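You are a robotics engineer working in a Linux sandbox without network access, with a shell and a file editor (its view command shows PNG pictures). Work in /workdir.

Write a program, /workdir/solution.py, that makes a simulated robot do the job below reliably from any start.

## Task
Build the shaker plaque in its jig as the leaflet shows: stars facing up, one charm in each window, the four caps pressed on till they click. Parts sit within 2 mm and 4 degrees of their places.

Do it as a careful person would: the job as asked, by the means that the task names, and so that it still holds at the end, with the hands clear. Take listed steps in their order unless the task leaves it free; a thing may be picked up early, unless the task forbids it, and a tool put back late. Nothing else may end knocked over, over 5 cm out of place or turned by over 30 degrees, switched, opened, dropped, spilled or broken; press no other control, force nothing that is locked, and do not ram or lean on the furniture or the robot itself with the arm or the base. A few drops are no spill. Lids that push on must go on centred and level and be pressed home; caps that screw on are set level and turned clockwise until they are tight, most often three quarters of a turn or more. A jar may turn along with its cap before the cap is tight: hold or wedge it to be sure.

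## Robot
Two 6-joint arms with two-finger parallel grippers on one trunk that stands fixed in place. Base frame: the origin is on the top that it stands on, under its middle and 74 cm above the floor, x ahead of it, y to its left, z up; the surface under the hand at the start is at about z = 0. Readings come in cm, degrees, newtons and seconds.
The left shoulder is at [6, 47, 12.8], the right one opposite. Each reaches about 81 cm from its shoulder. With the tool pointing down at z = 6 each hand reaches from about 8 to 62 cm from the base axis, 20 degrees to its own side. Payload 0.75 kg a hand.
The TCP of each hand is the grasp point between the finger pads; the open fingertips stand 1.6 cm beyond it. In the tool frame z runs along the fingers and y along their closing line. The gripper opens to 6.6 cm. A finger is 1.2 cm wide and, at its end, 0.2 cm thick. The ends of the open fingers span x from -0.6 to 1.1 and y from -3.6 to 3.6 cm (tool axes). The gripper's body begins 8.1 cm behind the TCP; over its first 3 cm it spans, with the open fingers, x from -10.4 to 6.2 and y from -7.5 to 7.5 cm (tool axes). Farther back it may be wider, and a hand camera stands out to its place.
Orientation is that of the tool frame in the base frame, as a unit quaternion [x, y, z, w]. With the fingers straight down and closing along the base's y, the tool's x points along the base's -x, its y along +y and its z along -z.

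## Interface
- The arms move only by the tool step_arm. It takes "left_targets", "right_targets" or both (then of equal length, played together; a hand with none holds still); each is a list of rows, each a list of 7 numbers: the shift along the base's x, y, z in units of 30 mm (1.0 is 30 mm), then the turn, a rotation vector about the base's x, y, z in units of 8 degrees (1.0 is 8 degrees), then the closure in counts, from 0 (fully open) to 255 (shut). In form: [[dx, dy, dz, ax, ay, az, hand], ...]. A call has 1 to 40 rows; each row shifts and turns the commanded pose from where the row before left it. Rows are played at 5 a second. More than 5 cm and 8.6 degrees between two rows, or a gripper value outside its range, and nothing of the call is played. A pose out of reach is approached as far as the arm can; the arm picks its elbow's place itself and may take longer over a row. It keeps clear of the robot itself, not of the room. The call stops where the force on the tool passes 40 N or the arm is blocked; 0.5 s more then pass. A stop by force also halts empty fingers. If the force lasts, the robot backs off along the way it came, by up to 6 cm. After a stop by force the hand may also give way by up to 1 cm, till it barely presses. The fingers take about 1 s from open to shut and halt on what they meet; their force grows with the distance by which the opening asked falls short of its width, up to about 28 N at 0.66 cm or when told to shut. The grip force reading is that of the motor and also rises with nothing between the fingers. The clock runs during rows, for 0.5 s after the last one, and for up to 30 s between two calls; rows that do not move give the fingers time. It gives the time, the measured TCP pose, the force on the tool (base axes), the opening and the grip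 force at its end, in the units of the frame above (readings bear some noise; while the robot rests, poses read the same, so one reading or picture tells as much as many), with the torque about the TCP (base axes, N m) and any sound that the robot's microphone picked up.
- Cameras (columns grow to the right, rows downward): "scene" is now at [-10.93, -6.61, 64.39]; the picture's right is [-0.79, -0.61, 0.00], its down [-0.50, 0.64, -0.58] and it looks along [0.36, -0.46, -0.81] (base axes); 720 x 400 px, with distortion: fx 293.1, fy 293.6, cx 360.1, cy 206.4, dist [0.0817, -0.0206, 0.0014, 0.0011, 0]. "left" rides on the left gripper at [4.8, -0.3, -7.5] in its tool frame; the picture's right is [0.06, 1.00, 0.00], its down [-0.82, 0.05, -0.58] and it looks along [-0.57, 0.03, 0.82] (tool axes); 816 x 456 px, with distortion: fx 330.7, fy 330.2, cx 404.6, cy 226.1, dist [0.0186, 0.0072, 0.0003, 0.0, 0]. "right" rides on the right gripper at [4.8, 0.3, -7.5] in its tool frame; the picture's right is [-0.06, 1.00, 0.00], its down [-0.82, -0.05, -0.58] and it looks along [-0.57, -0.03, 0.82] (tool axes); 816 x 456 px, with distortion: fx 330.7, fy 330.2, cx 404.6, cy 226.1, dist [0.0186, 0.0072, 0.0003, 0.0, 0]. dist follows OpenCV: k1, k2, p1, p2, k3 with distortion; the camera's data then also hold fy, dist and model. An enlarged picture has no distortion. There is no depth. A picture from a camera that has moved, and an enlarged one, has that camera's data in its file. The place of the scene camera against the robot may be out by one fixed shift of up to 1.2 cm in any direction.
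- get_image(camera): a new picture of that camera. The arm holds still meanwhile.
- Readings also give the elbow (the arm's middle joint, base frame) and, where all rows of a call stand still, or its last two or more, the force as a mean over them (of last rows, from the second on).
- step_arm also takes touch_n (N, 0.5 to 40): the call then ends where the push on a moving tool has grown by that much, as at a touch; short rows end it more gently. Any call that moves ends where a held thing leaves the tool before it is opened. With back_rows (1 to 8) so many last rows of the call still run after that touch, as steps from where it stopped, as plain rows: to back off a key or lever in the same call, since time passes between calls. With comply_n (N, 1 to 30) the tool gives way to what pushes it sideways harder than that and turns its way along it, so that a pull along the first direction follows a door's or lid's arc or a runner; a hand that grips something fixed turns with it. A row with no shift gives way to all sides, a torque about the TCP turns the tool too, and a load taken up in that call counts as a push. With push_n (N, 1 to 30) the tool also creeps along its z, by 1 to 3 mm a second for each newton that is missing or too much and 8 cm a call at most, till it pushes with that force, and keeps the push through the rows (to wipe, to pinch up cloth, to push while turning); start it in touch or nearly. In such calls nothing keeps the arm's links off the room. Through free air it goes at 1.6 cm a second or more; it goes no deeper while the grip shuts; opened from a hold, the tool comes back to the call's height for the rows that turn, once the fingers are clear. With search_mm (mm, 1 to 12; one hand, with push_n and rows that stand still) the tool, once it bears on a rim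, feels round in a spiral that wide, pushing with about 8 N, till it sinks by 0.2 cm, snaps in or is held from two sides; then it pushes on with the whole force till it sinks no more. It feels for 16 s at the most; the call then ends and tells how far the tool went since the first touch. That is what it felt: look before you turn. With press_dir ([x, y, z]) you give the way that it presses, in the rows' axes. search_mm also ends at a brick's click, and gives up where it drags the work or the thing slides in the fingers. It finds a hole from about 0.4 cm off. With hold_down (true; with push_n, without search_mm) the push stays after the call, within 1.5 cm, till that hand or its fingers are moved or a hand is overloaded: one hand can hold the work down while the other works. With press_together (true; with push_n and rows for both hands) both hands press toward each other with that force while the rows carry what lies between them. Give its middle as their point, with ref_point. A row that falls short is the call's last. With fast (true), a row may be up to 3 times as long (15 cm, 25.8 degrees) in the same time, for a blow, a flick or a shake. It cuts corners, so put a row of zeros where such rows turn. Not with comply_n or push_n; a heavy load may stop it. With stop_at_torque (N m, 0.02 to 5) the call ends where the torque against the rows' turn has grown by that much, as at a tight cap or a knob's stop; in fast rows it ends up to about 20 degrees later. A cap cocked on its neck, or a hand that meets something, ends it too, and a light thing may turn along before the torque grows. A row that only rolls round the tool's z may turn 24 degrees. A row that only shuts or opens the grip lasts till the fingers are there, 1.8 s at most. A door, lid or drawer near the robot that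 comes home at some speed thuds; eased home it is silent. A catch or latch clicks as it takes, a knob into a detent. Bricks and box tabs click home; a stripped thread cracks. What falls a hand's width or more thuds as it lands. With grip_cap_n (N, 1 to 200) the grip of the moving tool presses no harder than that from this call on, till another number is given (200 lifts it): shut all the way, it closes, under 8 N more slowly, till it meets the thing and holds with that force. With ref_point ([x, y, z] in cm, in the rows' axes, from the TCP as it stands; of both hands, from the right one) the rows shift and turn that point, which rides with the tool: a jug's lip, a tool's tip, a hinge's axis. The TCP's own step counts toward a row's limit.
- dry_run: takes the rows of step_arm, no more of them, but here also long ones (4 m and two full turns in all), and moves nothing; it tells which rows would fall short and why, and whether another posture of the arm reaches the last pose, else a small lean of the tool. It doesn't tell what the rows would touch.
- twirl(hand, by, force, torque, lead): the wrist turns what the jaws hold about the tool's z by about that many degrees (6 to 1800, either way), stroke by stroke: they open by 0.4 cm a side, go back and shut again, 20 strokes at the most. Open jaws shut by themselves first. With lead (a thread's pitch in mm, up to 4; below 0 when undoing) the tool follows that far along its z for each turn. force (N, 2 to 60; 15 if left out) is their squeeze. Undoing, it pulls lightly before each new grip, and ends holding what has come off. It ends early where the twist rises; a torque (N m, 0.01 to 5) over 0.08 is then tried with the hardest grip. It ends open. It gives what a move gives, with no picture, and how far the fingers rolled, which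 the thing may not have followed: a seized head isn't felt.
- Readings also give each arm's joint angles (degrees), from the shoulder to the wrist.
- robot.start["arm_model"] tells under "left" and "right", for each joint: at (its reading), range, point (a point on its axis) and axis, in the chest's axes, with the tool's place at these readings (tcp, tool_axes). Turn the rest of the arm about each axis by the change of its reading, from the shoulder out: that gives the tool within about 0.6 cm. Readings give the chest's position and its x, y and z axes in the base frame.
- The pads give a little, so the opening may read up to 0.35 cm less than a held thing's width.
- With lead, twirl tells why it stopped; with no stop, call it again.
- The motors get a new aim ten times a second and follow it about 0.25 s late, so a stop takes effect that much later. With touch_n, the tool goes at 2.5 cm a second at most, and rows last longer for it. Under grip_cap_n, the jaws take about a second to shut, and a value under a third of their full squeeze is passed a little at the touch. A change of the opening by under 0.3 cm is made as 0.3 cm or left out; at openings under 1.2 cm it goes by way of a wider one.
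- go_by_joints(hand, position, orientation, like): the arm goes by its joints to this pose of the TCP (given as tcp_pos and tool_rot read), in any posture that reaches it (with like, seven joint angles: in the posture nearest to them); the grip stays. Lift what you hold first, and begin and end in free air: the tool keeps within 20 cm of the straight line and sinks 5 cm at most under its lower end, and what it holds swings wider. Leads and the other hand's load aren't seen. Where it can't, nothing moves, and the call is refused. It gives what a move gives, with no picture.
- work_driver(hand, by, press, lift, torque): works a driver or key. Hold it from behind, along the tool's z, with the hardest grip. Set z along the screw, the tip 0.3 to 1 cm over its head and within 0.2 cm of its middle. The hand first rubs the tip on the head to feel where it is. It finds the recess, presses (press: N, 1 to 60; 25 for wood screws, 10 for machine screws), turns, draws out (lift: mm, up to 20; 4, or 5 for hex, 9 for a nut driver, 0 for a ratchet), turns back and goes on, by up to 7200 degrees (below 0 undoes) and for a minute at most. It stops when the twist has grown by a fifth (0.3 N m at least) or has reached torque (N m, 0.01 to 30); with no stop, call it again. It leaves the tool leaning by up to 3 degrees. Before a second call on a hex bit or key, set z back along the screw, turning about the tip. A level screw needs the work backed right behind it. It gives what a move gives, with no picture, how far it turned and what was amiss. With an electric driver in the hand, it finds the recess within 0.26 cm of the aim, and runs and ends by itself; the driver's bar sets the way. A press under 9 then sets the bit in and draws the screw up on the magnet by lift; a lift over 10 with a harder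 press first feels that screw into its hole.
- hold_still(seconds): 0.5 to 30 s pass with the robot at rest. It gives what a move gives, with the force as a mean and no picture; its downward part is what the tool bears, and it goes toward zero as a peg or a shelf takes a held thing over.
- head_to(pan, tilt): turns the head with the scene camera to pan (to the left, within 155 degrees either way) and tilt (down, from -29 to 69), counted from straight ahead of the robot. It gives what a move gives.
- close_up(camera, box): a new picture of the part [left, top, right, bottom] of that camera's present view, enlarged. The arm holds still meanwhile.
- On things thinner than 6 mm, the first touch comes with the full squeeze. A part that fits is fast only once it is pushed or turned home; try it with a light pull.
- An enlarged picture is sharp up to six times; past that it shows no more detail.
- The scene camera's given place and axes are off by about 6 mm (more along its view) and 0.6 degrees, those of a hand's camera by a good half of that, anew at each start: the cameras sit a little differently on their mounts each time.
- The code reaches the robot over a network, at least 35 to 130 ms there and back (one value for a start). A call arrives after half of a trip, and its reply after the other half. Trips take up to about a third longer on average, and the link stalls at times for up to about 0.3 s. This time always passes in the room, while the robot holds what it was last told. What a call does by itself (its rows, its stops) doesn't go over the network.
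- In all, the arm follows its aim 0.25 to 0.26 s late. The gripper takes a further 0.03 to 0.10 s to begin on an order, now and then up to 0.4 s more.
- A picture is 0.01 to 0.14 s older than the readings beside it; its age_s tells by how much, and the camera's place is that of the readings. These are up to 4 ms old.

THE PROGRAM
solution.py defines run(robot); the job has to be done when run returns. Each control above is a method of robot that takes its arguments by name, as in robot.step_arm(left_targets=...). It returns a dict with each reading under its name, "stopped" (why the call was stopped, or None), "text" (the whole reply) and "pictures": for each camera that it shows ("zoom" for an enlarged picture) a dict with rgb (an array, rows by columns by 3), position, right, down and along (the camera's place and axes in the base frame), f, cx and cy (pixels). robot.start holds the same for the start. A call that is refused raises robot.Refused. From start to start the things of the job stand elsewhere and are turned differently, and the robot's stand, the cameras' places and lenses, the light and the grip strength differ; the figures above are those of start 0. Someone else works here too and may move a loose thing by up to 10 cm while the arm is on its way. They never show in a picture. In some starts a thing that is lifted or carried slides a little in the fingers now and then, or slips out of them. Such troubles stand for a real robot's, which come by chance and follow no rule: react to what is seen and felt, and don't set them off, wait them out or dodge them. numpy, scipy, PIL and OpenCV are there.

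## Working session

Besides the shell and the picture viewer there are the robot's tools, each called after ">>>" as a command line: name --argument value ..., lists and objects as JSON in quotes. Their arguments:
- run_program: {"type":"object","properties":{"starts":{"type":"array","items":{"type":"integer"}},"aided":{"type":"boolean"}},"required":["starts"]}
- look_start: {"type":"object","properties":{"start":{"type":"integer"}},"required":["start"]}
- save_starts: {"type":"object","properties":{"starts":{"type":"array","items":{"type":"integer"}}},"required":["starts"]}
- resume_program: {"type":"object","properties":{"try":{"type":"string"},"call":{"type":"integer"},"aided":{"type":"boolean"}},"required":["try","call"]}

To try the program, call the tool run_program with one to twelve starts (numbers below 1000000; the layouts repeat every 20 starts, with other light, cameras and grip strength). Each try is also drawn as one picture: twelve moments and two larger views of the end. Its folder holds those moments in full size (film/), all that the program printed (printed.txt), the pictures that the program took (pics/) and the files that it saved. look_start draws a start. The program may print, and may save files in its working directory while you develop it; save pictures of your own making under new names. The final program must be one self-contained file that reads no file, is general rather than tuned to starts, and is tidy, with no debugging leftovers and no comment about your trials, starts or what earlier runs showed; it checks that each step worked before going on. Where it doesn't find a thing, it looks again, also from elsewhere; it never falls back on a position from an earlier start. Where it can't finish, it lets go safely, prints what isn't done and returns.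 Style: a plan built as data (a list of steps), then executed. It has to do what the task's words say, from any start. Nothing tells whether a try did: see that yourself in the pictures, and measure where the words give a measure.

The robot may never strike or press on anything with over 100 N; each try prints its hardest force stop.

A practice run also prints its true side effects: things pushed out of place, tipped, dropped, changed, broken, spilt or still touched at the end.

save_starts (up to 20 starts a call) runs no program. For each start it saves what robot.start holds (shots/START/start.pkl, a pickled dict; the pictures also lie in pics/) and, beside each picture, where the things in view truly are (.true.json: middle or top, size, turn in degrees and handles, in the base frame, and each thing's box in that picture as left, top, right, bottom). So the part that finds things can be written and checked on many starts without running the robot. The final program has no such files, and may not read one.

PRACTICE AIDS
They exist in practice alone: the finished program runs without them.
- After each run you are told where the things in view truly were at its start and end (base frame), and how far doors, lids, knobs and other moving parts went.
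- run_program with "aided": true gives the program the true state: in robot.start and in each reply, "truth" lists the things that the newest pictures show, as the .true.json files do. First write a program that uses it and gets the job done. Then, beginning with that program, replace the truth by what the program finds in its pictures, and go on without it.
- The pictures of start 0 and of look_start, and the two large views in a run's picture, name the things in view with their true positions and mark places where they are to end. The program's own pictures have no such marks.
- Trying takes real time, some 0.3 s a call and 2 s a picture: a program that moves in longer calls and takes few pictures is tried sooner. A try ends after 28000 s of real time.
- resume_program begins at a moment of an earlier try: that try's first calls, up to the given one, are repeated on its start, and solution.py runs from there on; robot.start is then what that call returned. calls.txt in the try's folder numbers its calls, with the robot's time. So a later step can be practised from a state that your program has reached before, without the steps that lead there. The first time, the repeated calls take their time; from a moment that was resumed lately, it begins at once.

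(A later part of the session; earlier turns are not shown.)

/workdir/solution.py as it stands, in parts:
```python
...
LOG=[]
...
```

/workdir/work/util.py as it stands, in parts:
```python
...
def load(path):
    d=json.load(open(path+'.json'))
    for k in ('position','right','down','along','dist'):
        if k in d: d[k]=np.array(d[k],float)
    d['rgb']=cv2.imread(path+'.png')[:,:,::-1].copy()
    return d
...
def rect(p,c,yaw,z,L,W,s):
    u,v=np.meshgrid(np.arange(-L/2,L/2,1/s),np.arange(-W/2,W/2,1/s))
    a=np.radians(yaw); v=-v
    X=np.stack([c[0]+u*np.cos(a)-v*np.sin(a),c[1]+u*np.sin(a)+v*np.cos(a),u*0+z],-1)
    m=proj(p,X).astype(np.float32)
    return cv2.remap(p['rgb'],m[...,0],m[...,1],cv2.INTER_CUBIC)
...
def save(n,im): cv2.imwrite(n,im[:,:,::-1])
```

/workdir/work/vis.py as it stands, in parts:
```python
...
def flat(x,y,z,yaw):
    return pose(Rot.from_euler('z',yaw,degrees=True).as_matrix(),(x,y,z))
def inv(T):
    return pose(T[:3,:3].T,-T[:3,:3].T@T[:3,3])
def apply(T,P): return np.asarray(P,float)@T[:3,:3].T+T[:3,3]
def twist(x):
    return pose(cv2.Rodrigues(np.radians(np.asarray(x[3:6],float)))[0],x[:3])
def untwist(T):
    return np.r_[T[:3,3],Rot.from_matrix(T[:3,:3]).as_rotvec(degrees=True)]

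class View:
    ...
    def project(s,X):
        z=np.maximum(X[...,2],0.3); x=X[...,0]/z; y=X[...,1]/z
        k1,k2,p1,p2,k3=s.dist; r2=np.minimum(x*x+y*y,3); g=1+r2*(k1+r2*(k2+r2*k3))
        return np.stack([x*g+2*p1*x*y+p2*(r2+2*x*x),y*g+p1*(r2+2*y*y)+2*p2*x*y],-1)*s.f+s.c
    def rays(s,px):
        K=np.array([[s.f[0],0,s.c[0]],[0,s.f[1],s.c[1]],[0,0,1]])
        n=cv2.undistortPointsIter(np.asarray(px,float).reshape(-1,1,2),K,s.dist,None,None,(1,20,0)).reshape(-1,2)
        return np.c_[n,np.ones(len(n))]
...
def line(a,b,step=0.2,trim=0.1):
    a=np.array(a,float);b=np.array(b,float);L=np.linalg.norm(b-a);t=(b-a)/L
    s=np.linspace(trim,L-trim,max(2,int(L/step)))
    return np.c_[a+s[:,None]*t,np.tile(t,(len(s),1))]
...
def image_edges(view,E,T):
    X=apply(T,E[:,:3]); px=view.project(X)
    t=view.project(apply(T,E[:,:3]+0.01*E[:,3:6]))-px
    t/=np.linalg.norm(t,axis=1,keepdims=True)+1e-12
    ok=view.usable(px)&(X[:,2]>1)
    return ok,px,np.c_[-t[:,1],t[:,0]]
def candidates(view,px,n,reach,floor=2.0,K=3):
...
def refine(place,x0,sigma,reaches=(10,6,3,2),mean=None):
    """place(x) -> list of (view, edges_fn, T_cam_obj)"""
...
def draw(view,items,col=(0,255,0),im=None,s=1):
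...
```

View /workdir/work/a.png

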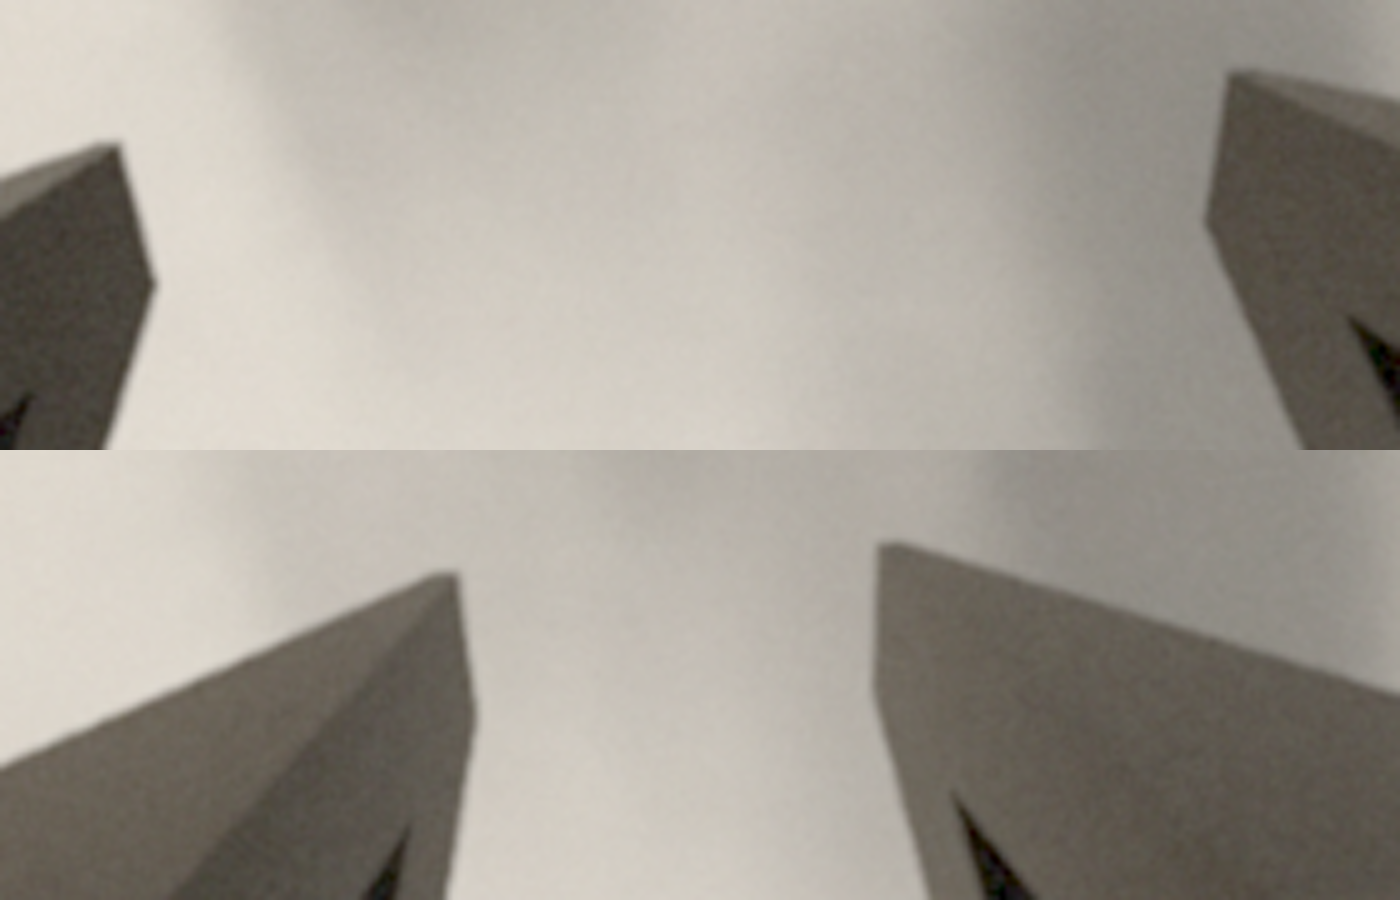

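```bash
cd /workdir; cat > work/fing2.py <<'EOF'
import sys,pickle; sys.path.insert(0,'work')
from vis import *
from scipy.optimize import least_squares
np.set_printoptions(precision=3,suppress=True,linewidth=200)
L=pickle.load(open('runs/005_start0/log.pkl','rb')); D={e['tag']:e for e in L}
M=twist([4.8,.284,-7.528,-26.858,-28.523,90.221])
def fingers(g,w):
    xc,hw,t,a1,b1,a2,b2=g
    N=np.array([xc+hw,0,1.6]);F=np.array([xc-hw,0,1.6]);O=N+(0,t,0)
    def ln(a,b,n): 
        s=np.linspace(.1,.95,n); d=b-a; return np.c_[a+s[:,None]*d,np.tile(d/np.linalg.norm(d),(n,1))]
    E=np.vstack([ln(N,F,14),ln(F,F+(a1,b1,-4),30),ln(O,O+(a2,b2,-2),24)])
    E[:,1]+=w/2
    return np.vstack([E,E*(1,-1,1,1,-1,1)])
def fit(items,x0,gfree):
    x=x0.copy()
    for reach in (14,8,5,3,2,2):
        C=[]
        for v,w in items:
            E=fingers(x[6:],w); ok,px,n=image_edges(v,E,inv(twist(x[:6])@M)); off,st=candidates(v,px,n,reach,K=1)
            C.append((px,n,off[:,0],ok&(st[:,0]>0)))
        def res(y):
            return np.concatenate([(((v.project(apply(inv(twist(y[:6])@M),fingers(y[6:],w)[:,:3]))-px)*n).sum(1)-off)[ok] for (v,w),(px,n,off,ok) in zip(items,C)])
        sig=np.r_[1,1,1,.4,.4,.4,[1e-4,1,1,1,1,1,1] if gfree else [1e-4]*7]
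        x=least_squares(lambda y:np.r_[res(y),(y-x0)/sig*.5],x,loss='cauchy',f_scale=reach/6,x_scale=sig).x
    return x,res(x)
items=[(View(D[t]['pic']),D[t]['r']['right_gripper_width']) for t in ('g0','g80','g160')]
items=[(v,w) for (v,_),w in zip(items,6.6*(1-np.array([0,80,160])/255))]
x,r=fit(items,np.r_[-.1,-.3,-.1,0,0,0,.25,.45,.1,-1.4,.3,.5,.9],True); print(x,np.median(abs(r)),(abs(r)<.7).mean())
cv2.imwrite('work/a.png',np.hstack([draw(v,[(lambda e:fingers(x[6:],w),inv(twist(x[:6])@M))]) for v,w in items[::2]])[:,:,::-1])
X=[]
for s in range(20):
    d=pickle.load(open(f'shots/{s}/start.pkl','rb'))
    y,r=fit([(View(d['pictures']['right']),6.6)],np.r_[np.zeros(6),x[6:]],False); X.append(y[:6]); print(s,y[:6],(abs(r)<.7).mean().round(2), 'camX',untwist(inv(M)@twist(y[:6])@M))
print(np.median(X,0),np.mean(X,0),np.std(X,0))
EOF
python3 work/fing2.py
```

```text
[-0.073 -0.28  -0.161  0.218 -0.011  0.577  0.25   0.489  0.195 -1.577  0.459  0.382  0.916] 0.23520522953098005 0.9117647058823529
0 [-0.077 -0.278 -0.158  0.364  0.103  0.621] 0.99 camX [-0.172  0.18  -0.074  0.081 -0.659  0.296]
1 [ 0.075  0.01  -0.109 -0.056  0.221  0.054] 0.98 camX [ 0.005  0.036 -0.131  0.224  0.004  0.068]
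2 [-0.183  0.019  0.428  0.388  0.145  0.232] 1.0 camX [ 0.101 -0.079  0.456  0.122 -0.458 -0.038]
3 [-0.253  0.074 -0.308 -0.808  0.06  -1.25 ] 0.88 camX [-0.121  0.398 -0.105  0.109  1.376 -0.561]
4 [ 0.061  0.027  0.199 -0.244  0.44   0.164] 1.0 camX [ 0.008 -0.095  0.13   0.453  0.084  0.259]
5 [-0.332 -0.052 -0.168 -0.518  0.991  0.628] 0.77 camX [-0.041  0.529  0.063  1.02   0.013  0.776]
6 [ 0.012  0.119 -0.247  0.245  0.257  0.2  ] 0.98 camX [ 0.169  0.165 -0.211  0.242 -0.328  0.014]
7 [-0.085  0.388 -0.013  0.303  0.166  0.555] 1.0 camX [ 0.48   0.081  0.026  0.148 -0.574  0.275]
8 [-0.098  0.401  0.106 -0.052 -0.049  0.642] 0.98 camX [ 0.453 -0.008  0.129 -0.046 -0.324  0.557]
9 [-0.039  0.285  0.485 -0.026  0.05   0.27 ] 1.0 camX [ 0.307 -0.253  0.409  0.052 -0.136  0.235]
10 [-0.174  0.171  0.26   0.145  0.237  0.396] 1.0 camX [ 0.235  0.02   0.309  0.228 -0.358  0.233]
11 [-0.271  0.072  0.187  0.102  0.124  0.237] 1.0 camX [ 0.123  0.129  0.307  0.118 -0.225  0.131]
12 [-0.454  0.026  0.317  0.741  0.332  1.34 ] 0.79 camX [ 0.265  0.233  0.523  0.287 -1.392  0.659]
13 [ -0.739  -0.246   0.625 -15.754 -12.914 -12.63 ] 0.79 camX [ -3.364  -1.535   1.634 -11.946  20.761  -0.85 ]
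14 [ 0.096 -0.08   0.301  0.52   0.096  0.548] 0.99 camX [ 0.029 -0.238  0.195  0.064 -0.744  0.147]
15 [-0.354  0.177  0.016 -0.099  0.074 -0.107] 1.0 camX [ 0.177  0.284  0.211  0.08   0.139 -0.034]
16 [-0.023  0.251 -0.277  0.386  0.008  0.058] 0.95 camX [ 0.308  0.163 -0.222 -0.015 -0.349 -0.174]
17 [-0.032 -0.247 -0.181  0.695  0.22   0.111] 0.99 camX [-0.143  0.17  -0.12   0.178 -0.642 -0.315]
18 [ 0.18  -0.089 -0.245  0.039  0.076  0.443] 0.98 camX [-0.057  0.009 -0.3    0.073 -0.29   0.338]
19 [ 0.232 -0.006 -0.341  0.24   0.28  -0.024] 0.97 camX [ 0.012  0.048 -0.409  0.265 -0.196 -0.167]
[-0.081  0.026  0.002  0.123  0.135  0.234] [-0.123  0.051  0.044 -0.67  -0.454 -0.376] [0.226 0.188 0.285 3.48  2.866 2.85 ]
```

```bash
cd /workdir; cat > work/kin.txt <<'EOF'
import numpy as np, cv2, pickle
from scipy.spatial.transform import Rotation as Rot
def pose(R=np.eye(3), p=(0,0,0)):
    T=np.eye(4); T[:3,:3]=R; T[:3,3]=p; return T
def inv(T): return pose(T[:3,:3].T,-T[:3,:3].T@T[:3,3])
def apply(T,P): return np.asarray(P,float)@T[:3,:3].T+T[:3,3]
def screw(p,a,deg):
    R=cv2.Rodrigues(np.asarray(a)*np.radians(deg))[0]; return pose(R,p-R@p)
IDX=[0,1,3,4,5,6]
def gap(A,B): return np.r_[A[:3,3]-B[:3,3],Rot.from_matrix(A[:3,:3]@B[:3,:3].T).as_rotvec(degrees=True)]
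class Kin:
    def __init__(s,start,h='right'):
        M=start['arm_model'][h]; s.p=np.array(M['point'])[IDX]+start['chest position']; s.a=np.array(M['axis'])[IDX]
        s.a/=np.linalg.norm(s.a,axis=1,keepdims=True); s.at=np.array(M['at'])[IDX]
        u,_,vt=np.linalg.svd(np.array(M['tool_axes']).T); s.T0=pose(u@vt,np.add(M['tcp'],start['chest position']))
    def chain(s,q):
        T=np.eye(4);P=[];A=[]
        for p,a,d in zip(s.p,s.a,q-s.at):
            P.append(apply(T,p));A.append(T[:3,:3]@a);T=T@screw(p,a,d)
        return np.array(P),np.array(A),T@s.T0
    def fk(s,q): return s.chain(q)[2]
    def ik(s,T,q):
        q=np.array(q,float)
        for i in range(30):
            P,A,F=s.chain(q); J=np.vstack([np.radians(np.cross(A,F[:3,3]-P)).T,A.T]); e=gap(T,F)
            d=np.linalg.solve(J.T@J+1e-5*np.eye(6),J.T@e); q+=d*min(1,15/(abs(d).max()+1e-9))
            if abs(d).max()<1e-4: break
        return q
def read(r,h='right'): return pose(Rot.from_quat(r[h+'_tool_rot']).as_matrix(),r[h+'_tcp_pos'])
def down(p,yaw): return pose((Rot.from_euler('z',yaw,degrees=True)*Rot.from_quat([0,1,0,0])).as_matrix(),p)
EOF
cp work/kin.txt solution.py; cat >> solution.py <<'EOF'
def run(robot):
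    s=robot.start; K=Kin(s); st={'T':read(s)}; LOG=[]
    def play(Ts,tag):
        rows=[]
        for T in Ts:
            g=gap(T,st['T']); rows.append([float(v) for v in np.r_[g[:3]/3,g[3:]/8,0]]); st['T']=T
        r=robot.step_arm(right_targets=rows)
        LOG.append({'tag':tag,'cmd':st['T'],'r':{k:v for k,v in r.items() if k not in('pictures','text','truth')}})
        return r
    q=np.array(s['right_joint angles'])[IDX]; q=K.ik(st['T'],q)
    q0=K.ik(down([28,-23,10],-90),q+[0,0,0,0,0,90])
    play([K.fk(q+(q0-q)*t) for t in np.linspace(0,1,20)[1:]],'go')
    for j in range(6):
        e=np.eye(6)[j]; st_=[.06,.15,.12,.12,.12,.1][j]
        play([K.fk(q0-e*a) for a in (1,2,2,1,0,0,0)],f'i{j}')
        for k in list(range(1,9))+list(range(7,-13,-1)): play([K.fk(q0+e*k*st_)],f's{j}')
        play([K.fk(q0)],'z')
    sg=np.array([1,1,1,1,-1,1.])
    for rep in range(4):
        play([K.fk(q0-sg*a*np.array([.5,1.5,1,1,1,1])) for a in (1,2,2,1.5,1,.5,0,0)],'fast')
        play([K.fk(q0)]*4,'wait')
    for rep in range(4):
        play([K.fk(q0-sg*a*np.array([.5,1.5,1,1,1,1])) for a in [1,2,2]+list(np.linspace(2,0,14))+[0]],'slow')
        play([K.fk(q0)]*4,'wait')
    for rep in range(4):
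        play([K.fk(q0+(-1)**rep*sg*a*(-1)**i*np.array([.35,1.2,.8,.8,.8,.6])) for i,a in enumerate(np.linspace(1.6,.3,9)) for _ in (0,1)]+[K.fk(q0)]*2,'dith')
        play([K.fk(q0)]*4,'wait')
    pickle.dump((s['arm_model'],s['chest position'],q0,LOG),open('log.pkl','wb'))
EOF
cat > work/an1.py <<'EOF'
exec(open('work/kin.txt').read())
import sys
np.set_printoptions(precision=2,suppress=True,linewidth=220)
for f in sys.argv[1:]:
    am,ch,q0,L=pickle.load(open(f+'/log.pkl','rb')); K=Kin({'arm_model':am,'chest position':ch})
    print(f,q0)
    for e in L: e['q']=K.ik(read(e['r']),q0); e['qc']=K.ik(e['cmd'],q0)
    for j in range(6):
        S=[e for e in L if e['tag'] in (f's{j}',f'i{j}')]
        print('j',j,'cmd',np.array([e['qc'][j]-q0[j] for e in S])); print('    act',np.array([e['q'][j]-q0[j] for e in S]))
    for e in L:
        if e['tag'] in('fast','slow','dith','wait'): print(e['tag'],e['q']-q0,gap(read(e['r']),e['cmd']))
EOF
```

```text
(no output)
```

>>> run_program --starts '[0,2]' --aided true

```text
start 0: the program ran to its end; ended at 219 s after 205 calls; force stops 0; side effects: none; picture: runs/006_start0/film.png
truly, at the start (base frame, cm): starry backing board middle [38.2, -23.7, 1.6], turned -93.0 degrees; thick spacer frame middle [20.9, -43.7, 1.9], turned -90.0 degrees; clear pane middle [30.2, -43.4, 1.6], turned -95.0 degrees; teal front frame middle [39.2, -43.5, 1.6], turned -86.0 degrees; yellow star charm middle [44.6, -19.6, 0.5], turned -59.0 degrees; red heart charm middle [18.5, -8.8, 0.5], turned -78.0 degrees; pink disc charm middle [35.9, -10.8, 0.5], turned 73.0 degrees; brass press cap middle [40.2, -12.4, 0.7], turned -60.0 degrees; brass press cap middle [19.6, -29.6, 0.7], turned 78.0 degrees; brass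 press cap middle [34.1, -6.2, 0.7], turned 103.0 degrees; brass press cap middle [26.2, -1.0, 0.7], turned 68.0 degrees; keeper bar middle [38.9, 49.8, 0.5], turned -90.0 degrees; washi stand leaflet middle [58.3, 29.8, 13.3], turned -90.0 degrees; iron stand base middle [28.9, 29.8, 5.1], turned -90.0 degrees; wooden spindle middle [39.9, 20.8, 3.7], turned 90.0 degrees; plaque back middle [27.9, -23.2, 2.8], turned -90.0 degrees
truly, at the end (base frame, cm): starry backing board middle [38.2, -23.7, 1.6], turned -93.0 degrees; thick spacer frame middle [20.9, -43.7, 1.9], turned -90.0 degrees; clear pane middle [30.2, -43.4, 1.6], turned -95.0 degrees; teal front frame middle [39.2, -43.5, 1.6], turned -86.0 degrees; yellow star charm middle [44.6, -19.6, 0.5], turned -59.0 degrees; red heart charm middle [18.5, -8.8, 0.5], turned -78.0 degrees; pink disc charm middle [35.9, -10.8, 0.5], turned 73.0 degrees; brass press cap middle [40.2, -12.4, 0.7], turned -60.0 degrees; brass press cap middle [19.6, -29.6, 0.7], turned 78.0 degrees; brass press cap middle [34.1, -6.2, 0.7], turned 103.0 degrees; brass press cap middle [26.2, -1.0, 0.7], turned 68.0 degrees; plaque back middle [27.9, -23.2, 2.8], turned -90.0 degrees; keeper bar middle [38.9, 49.8, 0.5], turned -90.0 degrees; washi stand leaflet middle [58.3, 29.8, 13.3], turned -90.0 degrees; iron stand base middle [28.9, 29.8, 5.1], turned -90.0 degrees; shaker plaque leaflet middle [58.3, -27.2, 13.3], turned -90.0 degrees

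start 2: the program ran to its end; ended at 204 s after 205 calls; force stops 0; side effects: none; picture: runs/006_start2/film.png
truly, at the start (base frame, cm): starry backing board middle [38.9, -23.2, 1.6], turned -90.0 degrees; thick spacer frame middle [20.9, -43.8, 1.9], turned -90.0 degrees; clear pane middle [29.9, -43.7, 1.6], turned -90.0 degrees; teal front frame middle [38.9, -43.8, 1.6], turned -90.0 degrees; yellow star charm middle [10.7, -24.3, 0.5], turned 39.0 degrees; red heart charm middle [10.6, -7.3, 0.5], turned -80.0 degrees; pink disc charm middle [3.1, -17.3, 0.5], turned -138.0 degrees; brass press cap middle [11.8, -18.6, 0.7], turned 8.0 degrees; brass press cap middle [41.0, -0.4, 0.7], turned -76.0 degrees; brass press cap middle [35.1, -9.9, 0.7], turned -35.0 degrees; brass press cap middle [20.6, -22.0, 0.7], turned -6.0 degrees; yellow dotty washi roll middle [29.9, 7.2, 0.8], turned 164.0 degrees; red dotty washi roll middle [21.9, 7.2, 0.8], turned 90.0 degrees; thumb nut middle [38.9, 10.8, 0.7], turned 90.0 degrees; blue dotty washi roll middle [29.9, 15.2, 0.8], turned -85.0 degrees; pink dotty washi roll middle [21.9, 15.3, 0.8], turned -11.0 degrees
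truly, at the end (base frame, cm): starry backing board middle [38.9, -23.2, 1.6], turned -90.0 degrees; thick spacer frame middle [20.9, -43.8, 1.9], turned -90.0 degrees; clear pane middle [29.9, -43.7, 1.6], turned -90.0 degrees; teal front frame middle [38.9, -43.8, 1.6], turned -90.0 degrees; yellow star charm middle [10.7, -24.3, 0.5], turned 39.0 degrees; red heart charm middle [10.6, -7.3, 0.5], turned -80.0 degrees; pink disc charm middle [3.1, -17.3, 0.5], turned -138.0 degrees; brass press cap middle [11.8, -18.6, 0.7], turned 8.0 degrees; brass press cap middle [41.0, -0.4, 0.7], turned -76.0 degrees; brass press cap middle [35.1, -9.9, 0.7], turned -35.0 degrees; brass press cap middle [20.6, -22.0, 0.7], turned -6.0 degrees; plaque back middle [27.9, -23.2, 2.8], turned -90.0 degrees; yellow dotty washi roll middle [29.9, 7.2, 0.8], turned 164.0 degrees; red dotty washi roll middle [21.9, 7.2, 0.8], turned 90.0 degrees; thumb nut middle [38.9, 10.8, 0.7], turned 90.0 degrees; blue dotty washi roll middle [29.9, 15.2, 0.8], turned -85.0 degrees
```

```bash
cd /workdir; python3 work/an1.py runs/006_start0 runs/006_start2 | sed 's/  */ /g'
```

```text
runs/006_start0 [ 47.48 -0.9 116.4 0.03 64.47 137.42]
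j 0 cmd [ 0. 0.06 0.12 0.18 0.24 0.3 0.36 0.42 0.48 0.42 0.36 0.3 0.24 0.18 0.12 0.06 0. -0.06 -0.12 -0.18 -0.24 -0.3 -0.36 -0.42 -0.48 -0.54 -0.6 -0.66 -0.72]
 act [0.23 0.26 0.22 0.56 0.56 0.56 0.73 0.73 0.73 0.73 0.73 0.74 0.73 0.73 0.73 0.72 0.71 0.53 0.52 0.52 0.5 0.38 0.37 0.37 0.14 0.14 0.14 0.02 0.08]
j 1 cmd [ 0. 0.15 0.3 0.45 0.6 0.75 0.9 1.05 1.2 1.05 0.9 0.75 0.6 0.45 0.3 0.15 0. -0.15 -0.3 -0.45 -0.6 -0.75 -0.9 -1.05 -1.2 -1.35 -1.5 -1.65 -1.8 ]
 act [ 0.34 0.34 0.37 0.65 0.66 0.73 1.03 1.04 1.35 1.36 1.41 1.39 1.39 1.35 1.37 1.37 1.23 1.22 1.06 1.03 0.43 0.41 0.41 0.02 -0.09 -0.12 -0.2 -0.55 -0.54]
j 2 cmd [ 0. 0.12 0.24 0.36 0.48 0.6 0.72 0.84 0.96 0.84 0.72 0.6 0.48 0.36 0.24 0.12 0. -0.12 -0.24 -0.36 -0.48 -0.6 -0.72 -0.84 -0.96 -1.08 -1.2 -1.32 -1.44]
 act [-0.42 -0.38 -0.25 -0.07 -0.01 0.34 0.38 0.54 0.58 0.57 0.59 0.61 0.59 0.53 0.21 0.08 0.04 -0.01 -0.15 -0.37 -0.71 -0.84 -0.88 -0.96 -0.97 -1.25 -1.29 -1.33 -1.65]
j 3 cmd [ 0. 0.12 0.24 0.36 0.48 0.6 0.72 0.84 0.96 0.84 0.72 0.6 0.48 0.36 0.24 0.12 0. -0.12 -0.24 -0.36 -0.48 -0.6 -0.72 -0.84 -0.96 -1.08 -1.2 -1.32 -1.44]
 act [-0.82 -0.82 -0.82 -0.43 -0.43 -0.43 -0.19 0.19 0.19 0.19 0.19 0.19 0.07 0.07 0.07 -0.44 -0.44 -0.56 -0.57 -0.82 -1.08 -1.08 -1.07 -1.07 -1.07 -1.7 -1.7 -1.7 -1.7 ]
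j 4 cmd [ 0. 0.12 0.24 0.36 0.48 0.6 0.72 0.84 0.96 0.84 0.72 0.6 0.48 0.36 0.24 0.12 0. -0.12 -0.24 -0.36 -0.48 -0.6 -0.72 -0.84 -0.96 -1.08 -1.2 -1.32 -1.44]
 act [0.8 1.02 1.16 1.49 1.49 1.49 1.58 1.72 1.91 1.91 1.91 1.93 1.93 1.95 1.55 1.53 1.53 1.56 0.89 0.89 0.89 0.89 0.89 0.79 0.3 0.18 0.16 0.16 0.18]
j 5 cmd [ 0. 0.1 0.2 0.3 0.4 0.5 0.6 0.7 0.8 0.7 0.6 0.5 0.4 0.3 0.2 0.1 0. -0.1 -0.2 -0.3 -0.4 -0.5 -0.6 -0.7 -0.8 -0.9 -1. -1.1 -1.2]
 act [ 0.43 0.45 0.45 0.76 0.84 0.84 0.84 0.84 1.24 1.24 1.23 1.23 0.88 0.88 0.89 0.93 0.93 0.75 0.71 0.7 0.38 -0.02 -0.02 -0.03 -0.03 -0.36 -0.36 -0.36 -0.36]
fast [-0.1 0.05 -0.47 -0.46 1.36 0.25] [ 0.01 -0.29 0.2 -0.97 0.32 -0.16]
wait [-0.09 0.03 -0.39 -0.46 1.3 0.27] [-0.01 -0.3 0.17 -0.97 0.32 -0.16]
fast [ 0.03 0.08 -0.49 -0.71 1.24 0.49] [ 0.05 -0.26 0.19 -1.05 0.08 -0.16]
wait [ 0.12 0.15 -0.51 -0.83 1.32 0.63] [ 0.03 -0.26 0.16 -1.22 0.08 -0.16]
fast [ 0.19 -0.07 -0.54 -0.84 1.45 0.37] [-0.01 -0.25 0.3 -1.13 0. 0.16]
wait [ 0.19 -0.07 -0.48 -0.84 1.39 0.37] [-0.02 -0.26 0.27 -1.13 0. 0.16]
fast [ 0.2 -0.15 -0.39 -0.85 1.15 0.64] [ 0. -0.23 0.27 -0.97 -0.16 -0.08]
wait [ 0.2 -0.04 -0.43 -0.84 1.2 0.63] [ 0. -0.23 0.23 -1.05 -0.08 -0.08]
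slow [ 0.16 0.11 -0.33 -0.59 1.06 0.4 ] [-0.05 -0.2 0.1 -0.97 0.16 0. ]
wait [ 0.16 0.11 -0.33 -0.59 1.06 0.4 ] [-0.05 -0.2 0.1 -0.97 0.16 0. ]
slow [ 0.19 -0.06 -0.41 -0.84 1.19 0.54] [ 0. -0.24 0.23 -1.05 -0.08 0. ]
wait [ 0.19 -0.06 -0.35 -0.85 1.13 0.54] [-0.01 -0.25 0.2 -1.05 -0.08 0. ]
slow [ 0.16 0.14 -0.5 -0.71 1.31 0.3 ] [-0.02 -0.22 0.16 -1.13 0.16 0.16]
wait [ 0.16 0.2 -0.53 -0.7 1.39 0.29] [-0.03 -0.23 0.14 -1.22 0.24 0.16]
slow [ 0.19 0.15 -0.47 -0.84 1.16 0.38] [ 0.02 -0.21 0.14 -1.13 0. 0.16]
wait [ 0.14 0.14 -0.44 -0.71 1.13 0.36] [ 0.01 -0.21 0.13 -1.05 0.08 0.08]
dith [ 0.2 0.59 -0.09 -0.43 0.89 0.55] [-0.18 -0.23 -0.29 -1.3 0.65 -0.16]
wait [ 0.21 0.59 -0.11 -0.43 0.91 0.56] [-0.18 -0.22 -0.28 -1.3 0.65 -0.16]
dith [ 0.33 0.61 -0.33 -0.67 1.36 0.61] [-0.19 -0.25 -0.18 -1.62 0.65 0. ]
wait [ 0.33 0.6 -0.35 -0.67 1.38 0.61] [-0.19 -0.25 -0.17 -1.62 0.65 0. ]
dith [ 0.12 0.64 -0.19 -0.55 1.06 0.52] [-0.12 -0.29 -0.27 -1.46 0.65 -0.16]
wait [ 0.12 0.63 -0.2 -0.55 1.08 0.52] [-0.12 -0.29 -0.26 -1.46 0.65 -0.16]
dith [ 0.09 0.51 -0.14 -0.44 1.02 0.12] [-0.14 -0.28 -0.22 -1.3 0.65 0.16]
wait [ 0.08 0.52 -0.15 -0.44 1.02 0.11] [-0.13 -0.28 -0.22 -1.3 0.65 0.16]
runs/006_start2 [ 47.5 -0.93 116.42 0.03 64.48 137.44]
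j 0 cmd [ 0. 0.06 0.12 0.18 0.24 0.3 0.36 0.42 0.48 0.42 0.36 0.3 0.24 0.18 0.12 0.06 0. -0.06 -0.12 -0.18 -0.24 -0.3 -0.36 -0.42 -0.48 -0.54 -0.6 -0.66 -0.72]
 act [-0.06 0.12 0.15 0.17 0.26 0.27 0.29 0.29 0.29 0.3 0.3 0.32 0.32 0.24 0.24 0.24 0.23 0.07 0.07 0.07 -0.03 -0.03 -0.03 -0.1 -0.1 -0.1 -0.1 -0.27 -0.4 ]
j 1 cmd [ 0. 0.15 0.3 0.45 0.6 0.75 0.9 1.05 1.2 1.05 0.9 0.75 0.6 0.45 0.3 0.15 0. -0.15 -0.3 -0.45 -0.6 -0.75 -0.9 -1.05 -1.2 -1.35 -1.5 -1.65 -1.8 ]
 act [ 0. 0.43 0.42 0.43 0.49 0.89 0.89 0.94 1.35 1.37 1.38 1.38 1.38 1.41 1.39 1.38 1.39 1.25 0.91 0.9 0.8 0.36 0.37 0.31 0.22 -0.18 -0.19 -0.25 -0.54]
j 2 cmd [ 0. 0.12 0.24 0.36 0.48 0.6 0.72 0.84 0.96 0.84 0.72 0.6 0.48 0.36 0.24 0.12 0. -0.12 -0.24 -0.36 -0.48 -0.6 -0.72 -0.84 -0.96 -1.08 -1.2 -1.32 -1.44]
 act [-0.76 -0.65 -0.33 0.01 0.16 0.12 0.12 0.15 0.23 0.28 0.23 0.26 0.33 0.33 0.22 -0.13 -0.17 -0.37 -0.44 -0.62 -0.66 -0.74 -0.74 -1.13 -1.25 -1.29 -1.26 -1.2 -1.24]
j 3 cmd [ 0. 0.12 0.24 0.36 0.48 0.6 0.72 0.84 0.96 0.84 0.72 0.6 0.48 0.36 0.24 0.12 0. -0.12 -0.24 -0.36 -0.48 -0.6 -0.72 -0.84 -0.96 -1.08 -1.2 -1.32 -1.44]
 act [-0.57 -0.57 -0.57 -0.57 -0.57 -0.06 -0.06 -0.06 -0.06 -0.06 -0.06 -0.06 0.07 -0.19 -0.19 -0.19 -0.45 -0.45 -0.43 -0.69 -0.69 -0.94 -0.94 -1.2 -1.2 -1.56 -1.82 -1.82 -1.82]
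j 4 cmd [ 0. 0.12 0.24 0.36 0.48 0.6 0.72 0.84 0.96 0.84 0.72 0.6 0.48 0.36 0.24 0.12 0. -0.12 -0.24 -0.36 -0.48 -0.6 -0.72 -0.84 -0.96 -1.08 -1.2 -1.32 -1.44]
 act [1.08 1.08 1.43 1.43 1.4 1.51 1.62 1.87 1.87 1.97 1.97 1.97 1.99 1.99 2.01 1.27 1.27 1.27 1.27 1.29 0.75 0.75 0.75 0.75 0.71 0.26 0.26 0.26 0.28]
j 5 cmd [ 0. 0.1 0.2 0.3 0.4 0.5 0.6 0.7 0.8 0.7 0.6 0.5 0.4 0.3 0.2 0.1 0. -0.1 -0.2 -0.3 -0.4 -0.5 -0.6 -0.7 -0.8 -0.9 -1. -1.1 -1.2]
 act [-0.03 0.6 0.56 0.56 0.56 0.57 0.81 0.81 0.82 0.82 0.82 0.82 0.82 0.8 0.8 0.72 0.72 0.72 0.72 0.29 0.29 0.17 -0.45 -0.44 -0.45 -0.45 -0.46 -0.6 -0.49]
fast [-0.15 0.03 -0.64 -0.35 1.31 -0.17] [ 0.08 -0.2 0.29 -0.73 0.24 0.16]
wait [-0.08 0.03 -0.58 -0.47 1.26 -0.04] [ 0.07 -0.21 0.26 -0.81 0.16 0.16]
fast [ 0.18 -0.3 -0.6 -0.85 1.51 0.37] [ 0.01 -0.24 0.46 -0.97 -0.16 0.16]
wait [ 0.17 -0.16 -0.7 -0.84 1.71 0.36] [ 0. -0.25 0.43 -1.13 0. 0.16]
fast [ 0.15 -0.06 -0.64 -0.84 1.42 0.33] [ 0.05 -0.22 0.34 -1.05 -0.08 0.16]
wait [ 0.23 0. -0.65 -0.96 1.49 0.46] [ 0.03 -0.23 0.31 -1.22 -0.08 0.16]
fast [ 0.11 0.28 -0.92 -0.84 1.48 0.46] [ 0.15 -0.14 0.28 -1.13 0. 0. ]
wait [ 0.13 0.28 -0.86 -0.84 1.42 0.48] [ 0.13 -0.14 0.25 -1.13 0. 0. ]
slow [ 0.07 0.15 -0.66 -0.72 1.23 0.21] [ 0.1 -0.17 0.23 -0.97 0. 0.16]
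wait [ 0.1 0.09 -0.61 -0.72 1.24 0.24] [ 0.07 -0.18 0.24 -0.97 0. 0.16]
slow [ 0. 0.24 -0.87 -0.72 1.35 -0.1 ] [ 0.18 -0.14 0.28 -0.97 0. 0.4 ]
wait [-0.02 0.27 -0.71 -0.72 1.17 0.44] [ 0.17 -0.17 0.19 -0.97 0. -0.16]
slow [ 0. -0.1 -0.53 -0.48 1.22 0.2 ] [ 0.03 -0.19 0.31 -0.73 0.08 0. ]
wait [ 0. -0.11 -0.48 -0.48 1.18 0.2 ] [ 0.02 -0.2 0.29 -0.73 0.08 0. ]
slow [-0.06 0.09 -0.47 -0.47 1.08 0.05] [ 0.06 -0.21 0.17 -0.81 0.16 0.08]
wait [-0.05 0.14 -0.48 -0.47 1.16 0.06] [ 0.04 -0.22 0.15 -0.89 0.24 0.08]
dith [ 0.14 0.6 -0.25 -0.56 1.05 0.54] [-0.1 -0.25 -0.22 -1.38 0.57 -0.16]
wait [ 0.14 0.62 -0.29 -0.56 1.07 0.54] [-0.09 -0.24 -0.21 -1.38 0.57 -0.16]
dith [ 0.22 0.43 -0.1 -0.68 1.19 0.35] [-0.19 -0.34 -0.19 -1.54 0.57 0.16]
wait [ 0.16 0.37 -0.05 -0.56 1.08 0.23] [-0.18 -0.33 -0.18 -1.38 0.57 0.16]
dith [ 0.22 0.54 -0.19 -0.43 1.05 0.4 ] [-0.18 -0.22 -0.21 -1.3 0.65 0. ]
wait [ 0.2 0.54 -0.21 -0.43 1.07 0.39] [-0.17 -0.22 -0.2 -1.3 0.65 0. ]
dith [-0.08 0.47 -0.3 -0.44 1.22 0.1 ] [-0.05 -0.33 -0.12 -1.3 0.65 0. ]
wait [-0.07 0.46 -0.29 -0.44 1.22 0.12] [-0.06 -0.33 -0.12 -1.3 0.65 0. ]
```

```bash
cd /workdir; df -h . | tail -1; du -sh runs; cat > work/c4.py <<'EOF'
import sys,pickle; sys.path.insert(0,'work')
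from vis import *
np.set_printoptions(precision=3,suppress=True,linewidth=200)
for s in (0,2,8):
    L=pickle.load(open(f'runs/004_start{s}/fit.pkl','rb'))[1:]
    S=[e for e in L if e['tag'][0] in 'cpr']
    M=twist([4.8,.284,-7.528,-26.858,-28.523,90.221])
    tcp=np.array([e['r']['right_tcp_pos'] for e in S]); viacam=np.array([(e['cam_read']@inv(M))[:3,3] for e in S]); tr=np.array([(e['cam_true']@inv(M))[:3,3] for e in S])
    print(s,'tcp-cam',(tcp-viacam).mean(0),(tcp-viacam).std(0),'true-cam',(tr-viacam).std(0),'true-tcp',(tr-tcp).std(0))
    if s==0: print((tcp-viacam).T)
EOF
python3 work/c4.py
```

```text
/dev/vda        252G  1.7G   80G   3% /
234M	runs
0 tcp-cam [-0.056 -0.07  -0.016] [0.016 0.016 0.011] true-cam [0.01 0.01 0.01] true-tcp [0.011 0.012 0.01 ]
[[-0.042 -0.067 -0.046 -0.042 -0.046 -0.038 -0.042 -0.059 -0.085 -0.048 -0.073 -0.087 -0.054]
 [-0.058 -0.04  -0.078 -0.079 -0.088 -0.082 -0.072 -0.066 -0.071 -0.085 -0.086 -0.074 -0.036]
 [ 0.003 -0.018  0.001 -0.029 -0.019 -0.012 -0.029 -0.001 -0.013 -0.015 -0.016 -0.03  -0.028]]
2 tcp-cam [-0.013 -0.028  0.005] [0.013 0.013 0.018] true-cam [0.08  0.024 0.02 ] true-tcp [0.084 0.017 0.029]
8 tcp-cam [ 0.058 -0.012  0.017] [0.018 0.012 0.016] true-cam [0.012 0.009 0.008] true-tcp [0.011 0.009 0.015]
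```

```bash
cd /workdir; cat > work/c4.py <<'EOF'
import sys,pickle; sys.path.insert(0,'work')
from vis import *
from scipy.optimize import least_squares
np.set_printoptions(precision=3,suppress=True,linewidth=200)
LL=[pickle.load(open(f'runs/004_start{s}/fit.pkl','rb'))[1:] for s in (0,2,8)]
def tool(r): return pose(Rot.from_quat(r['right_tool_rot']).as_matrix(),r['right_tcp_pos'])
def res(x):
    out=[]
    for i,L in enumerate(LL):
        for e in L:
            T=e['cam_read']@inv(twist(x[:6])); R=tool(e['r']); b=x[6+6*i:12+6*i]
            out.append(np.r_[R[:3,3]-T[:3,3]-b[:3],Rot.from_matrix(R[:3,:3]@T[:3,:3].T).as_rotvec(degrees=True)-b[3:]])
    return np.array(out)
f=least_squares(lambda x:np.r_[(res(x)/[1,1,1,3,3,3]).ravel(),x[6:]*.1],np.r_[4.8,.284,-7.528,-26.858,-28.523,90.221,np.zeros(18)])
print(f.x.reshape(-1,6),res(f.x).std(0))
# shapes
L=pickle.load(open('runs/005_start0/log.pkl','rb')); D={e['tag']:e for e in L}
def poly(P,z,closed=True):
    P=np.c_[P,np.full(len(P),z)]; Q=np.roll(P,-1,0); d=Q-P; return np.c_[(P+Q)/2,d/np.linalg.norm(d,axis=1,keepdims=True)]
def star(ri):
    a=np.radians(90+36*np.arange(11)); r=np.where(np.arange(11)%2,ri,1.25); V=np.c_[r*np.cos(a),r*np.sin(a),np.full(11,.9)]
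    return np.vstack([line(V[i],V[i+1],.05,.06) for i in range(10)])
def heart(s=2.3/32):
    t=np.linspace(0,2*np.pi,120,endpoint=False); return poly(np.c_[16*np.sin(t)**3,13*np.cos(t)-5*np.cos(2*t)-2*np.cos(3*t)-np.cos(4*t)+2.54]*s,.9)
ims=[]
for tag,fn,X,px,yaw in (('starz',star(.66),(44.6,-19.6),(470,255),-59),('heartz',heart(),(18.5,-8.8),(575,160),-78)):
    v=View(D[tag]['pic']); print(v.rgb.shape,v.f)
    px=np.array(px)*v.w/816 if tag=='heartz' else np.array([528,275])*v.w/816
    d=v.T[:3,:3]@v.rays([px])[0]; P=v.T[:3,3]+d*(.9-v.T[2,3])/d[2]
    T0=inv(v.T)@flat(P[0],P[1],0,yaw)
    x,r,c=refine(lambda x:[(v,lambda e:fn,T0@twist(x))],np.zeros(6),[1,1,1,4,4,8],(40,25,15,10,6,4))
    print(tag,x,np.median(abs(r)))
    ims.append(draw(v,[(lambda e:fn,T0@twist(x))],col=(0,0,255)))
cv2.imwrite('work/a.png',np.hstack(ims)[:,:,::-1])
EOF
python3 work/c4.py
```

```text
[[  4.795   0.288  -7.491 -26.875 -28.52   90.212]
 [ -0.049  -0.078  -0.052  -0.075   0.054  -0.091]
 [ -0.003  -0.037  -0.03    0.057  -0.064  -0.031]
 [  0.055  -0.011  -0.02   -0.007  -0.09    0.034]] [0.016 0.014 0.015 0.046 0.044 0.049]
(453, 816, 3) [1969.4 1969.4]
starz [ 0.073 -0.042  0.5    0.205  0.518 -1.89 ] 1.3547072968323763
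(453, 816, 3) [1944.6 1944.6]
heartz [ 0.045 -0.147  0.361  0.675  2.691 -3.267] 0.2711411697572012
```

View /workdir/work/a.png

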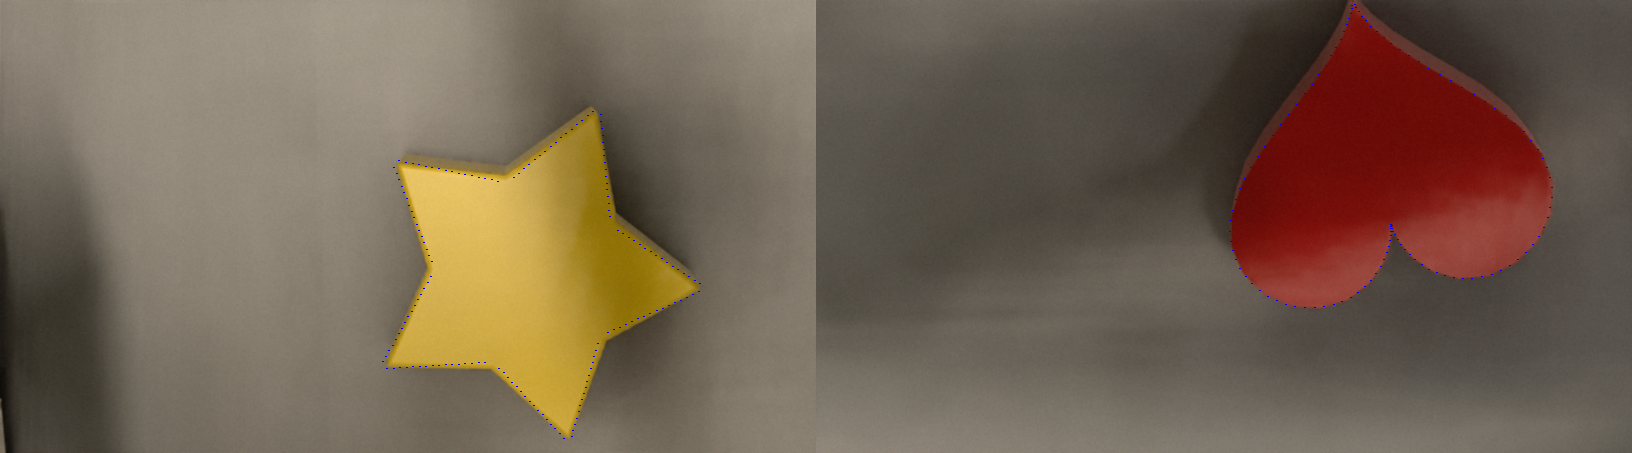

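```bash
cd /workdir; cp work/kin.txt solution.py; cat >> solution.py <<'EOF'
def run(robot):
    s=robot.start; st={h:read(s,h) for h in ('left','right')}; LOG=[]
    def go(T,h):
        g=gap(T,st[h]); n=int(max(np.linalg.norm(g[:3])/3,np.linalg.norm(g[3:])/7))+1; st[h]=T
        return robot.step_arm(**{h+'_targets':[[float(v) for v in np.r_[g[:3]/3/n,g[3:]/8/n,0]]]*n+[[0]*7]*2})
    if st['left'][1,3]<30: go(down([30,42,26],0),'left')
    robot.head_to(pan=-27,tilt=60)
    p=robot.get_image(camera='scene')['pictures']['scene']
    def px(X):
        d=np.array(X,float)-p['position']; z=d@p['along']
        return np.c_[p['cx']+p['f']*(d@p['right'])/z, p['cy']+p['f']*(d@p['down'])/z]
    for x0,x1 in ((-3,27),(23,58)):
        for y0,y1 in ((-58,-20),(-24,16)):
            u=px([(x,y,0) for x in (x0,x1) for y in (y0,y1)])
            robot.close_up(camera='scene',box=[int(v) for v in np.r_[np.maximum(u.min(0),0),np.minimum(u.max(0),(719,399))]])
    pickle.dump(s['truth'],open('truth.pkl','wb'))
EOF
```

```text
(no output)
```

>>> run_program --starts '[17,2]' --aided true

```text
start 17: the program ran to its end; ended at 1 s after 6 calls; force stops 0; side effects: none; picture: runs/007_start17/film.png
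truly, at the start (base frame, cm): starry backing board middle [43.9, -23.2, 1.6], turned -90.0 degrees; thick spacer frame middle [25.9, -43.8, 1.9], turned -90.0 degrees; clear pane middle [34.9, -44.0, 1.6], turned -86.0 degrees; teal front frame middle [44.6, -43.4, 1.6], turned -87.0 degrees; yellow star charm middle [21.5, -25.6, 0.5], turned -143.0 degrees; red heart charm middle [19.2, -12.3, 0.5], turned -84.0 degrees; pink disc charm middle [40.3, -2.0, 0.5], turned 117.0 degrees; brass press cap middle [30.2, -7.3, 0.7], turned -172.0 degrees; brass press cap middle [54.9, 1.8, 0.7], turned -34.0 degrees; brass press cap middle [38.1, -24.0, 0.7], turned 49.0 degrees; brass press cap middle [20.7, -17.9, 0.7], turned -173.0 degrees; orange dotty washi roll middle [34.9, 44.3, 0.8], turned 127.0 degrees; keeper bar middle [43.9, 49.7, 0.5], turned -90.0 degrees; teal dotty washi roll middle [34.9, 52.2, 0.8], turned -122.0 degrees; green dotty washi roll middle [26.9, 44.3, 0.8], turned -159.0 degrees; iron stand base middle [33.9, 29.7, 5.1], turned -90.0 degrees
truly, at the end (base frame, cm): starry backing board middle [43.9, -23.2, 1.6], turned -90.0 degrees; thick spacer frame middle [25.9, -43.8, 1.9], turned -90.0 degrees; clear pane middle [34.9, -44.0, 1.6], turned -86.0 degrees; teal front frame middle [44.6, -43.4, 1.6], turned -87.0 degrees; yellow star charm middle [21.5, -25.6, 0.5], turned -143.0 degrees; red heart charm middle [19.2, -12.3, 0.5], turned -84.0 degrees; pink disc charm middle [40.3, -2.0, 0.5], turned 117.0 degrees; brass press cap middle [30.2, -7.3, 0.7], turned -172.0 degrees; brass press cap middle [54.9, 1.8, 0.7], turned -34.0 degrees; brass press cap middle [38.1, -24.0, 0.7], turned 49.0 degrees; brass press cap middle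 [20.7, -17.9, 0.7], turned -173.0 degrees; orange dotty washi roll middle [34.9, 44.3, 0.8], turned 127.0 degrees; keeper bar middle [43.9, 49.7, 0.5], turned -90.0 degrees; teal dotty washi roll middle [34.9, 52.2, 0.8], turned -122.0 degrees; green dotty washi roll middle [26.9, 44.3, 0.8], turned -159.0 degrees; iron stand base middle [33.9, 29.7, 5.1], turned -90.0 degrees

start 2: the program ran to its end; ended at 5 s after 7 calls; force stops 0; side effects: none; picture: runs/007_start2/film.png
truly, at the start (base frame, cm): starry backing board middle [38.9, -23.2, 1.6], turned -90.0 degrees; thick spacer frame middle [20.9, -43.8, 1.9], turned -90.0 degrees; clear pane middle [29.9, -43.7, 1.6], turned -90.0 degrees; teal front frame middle [38.9, -43.8, 1.6], turned -90.0 degrees; yellow star charm middle [10.7, -24.3, 0.5], turned 39.0 degrees; red heart charm middle [10.6, -7.3, 0.5], turned -80.0 degrees; pink disc charm middle [3.1, -17.3, 0.5], turned -138.0 degrees; brass press cap middle [11.8, -18.6, 0.7], turned 8.0 degrees; brass press cap middle [41.0, -0.4, 0.7], turned -76.0 degrees; brass press cap middle [35.1, -9.9, 0.7], turned -35.0 degrees; brass press cap middle [20.6, -22.0, 0.7], turned -6.0 degrees; yellow dotty washi roll middle [29.9, 7.2, 0.8], turned 164.0 degrees; red dotty washi roll middle [21.9, 7.2, 0.8], turned 90.0 degrees; thumb nut middle [38.9, 10.8, 0.7], turned 90.0 degrees; blue dotty washi roll middle [29.9, 15.2, 0.8], turned -85.0 degrees; pink dotty washi roll middle [21.9, 15.3, 0.8], turned -11.0 degrees
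truly, at the end (base frame, cm): starry backing board middle [38.9, -23.2, 1.6], turned -90.0 degrees; thick spacer frame middle [20.9, -43.8, 1.9], turned -90.0 degrees; clear pane middle [29.9, -43.7, 1.6], turned -90.0 degrees; teal front frame middle [38.9, -43.8, 1.6], turned -90.0 degrees; yellow star charm middle [10.7, -24.3, 0.5], turned 39.0 degrees; red heart charm middle [10.6, -7.3, 0.5], turned -80.0 degrees; pink disc charm middle [3.1, -17.3, 0.5], turned -138.0 degrees; brass press cap middle [11.8, -18.6, 0.7], turned 8.0 degrees; brass press cap middle [41.0, -0.4, 0.7], turned -76.0 degrees; brass press cap middle [35.1, -9.9, 0.7], turned -35.0 degrees; brass press cap middle [20.6, -22.0, 0.7], turned -6.0 degrees; orange dotty washi roll middle [29.9, 44.3, 0.8], turned 127.0 degrees; green dotty washi roll middle [21.9, 44.3, 0.8], turned -159.0 degrees; teal dotty washi roll middle [29.9, 52.2, 0.8], turned -122.0 degrees; iron stand base middle [28.9, 29.7, 5.1], turned -90.0 degrees; keeper bar middle [38.9, 49.7, 0.5], turned -90.0 degrees
```

```bash
cd /workdir; ls runs/007_start17/pics runs/007_start2/pics | grep png | tr '\n' ' '; python3 -c "
import sys,glob; sys.path.insert(0,'work')
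from util import *
ims=[]
for s in (17,2):
    fs=sorted(glob.glob(f'runs/007_start{s}/pics/*zoom.png')); out=None
    for f in fs:
        p=load(f[:-4]); print(p['f']); r=rect(p,(30,-21),-90,0.9,80,72,10)
        m=cv2.erode((r.sum(2)>0).astype(np.uint8),np.ones((5,5)))>0
        out=r if out is None else np.where(m[...,None],r,out)
    ims.append(out)
save('work/a.png',np.hstack(ims))
"
```

```text
000_left.png 000_right.png 000_scene.png 002_scene.png 003_zoom.png 004_zoom.png 005_zoom.png 006_zoom.png 000_left.png 000_right.png 000_scene.png 004_scene.png 005_zoom.png 006_zoom.png 007_zoom.png 008_zoom.png 740.9
615.6
936.4
748.8
738.7
589.3
938.0
746.9
```

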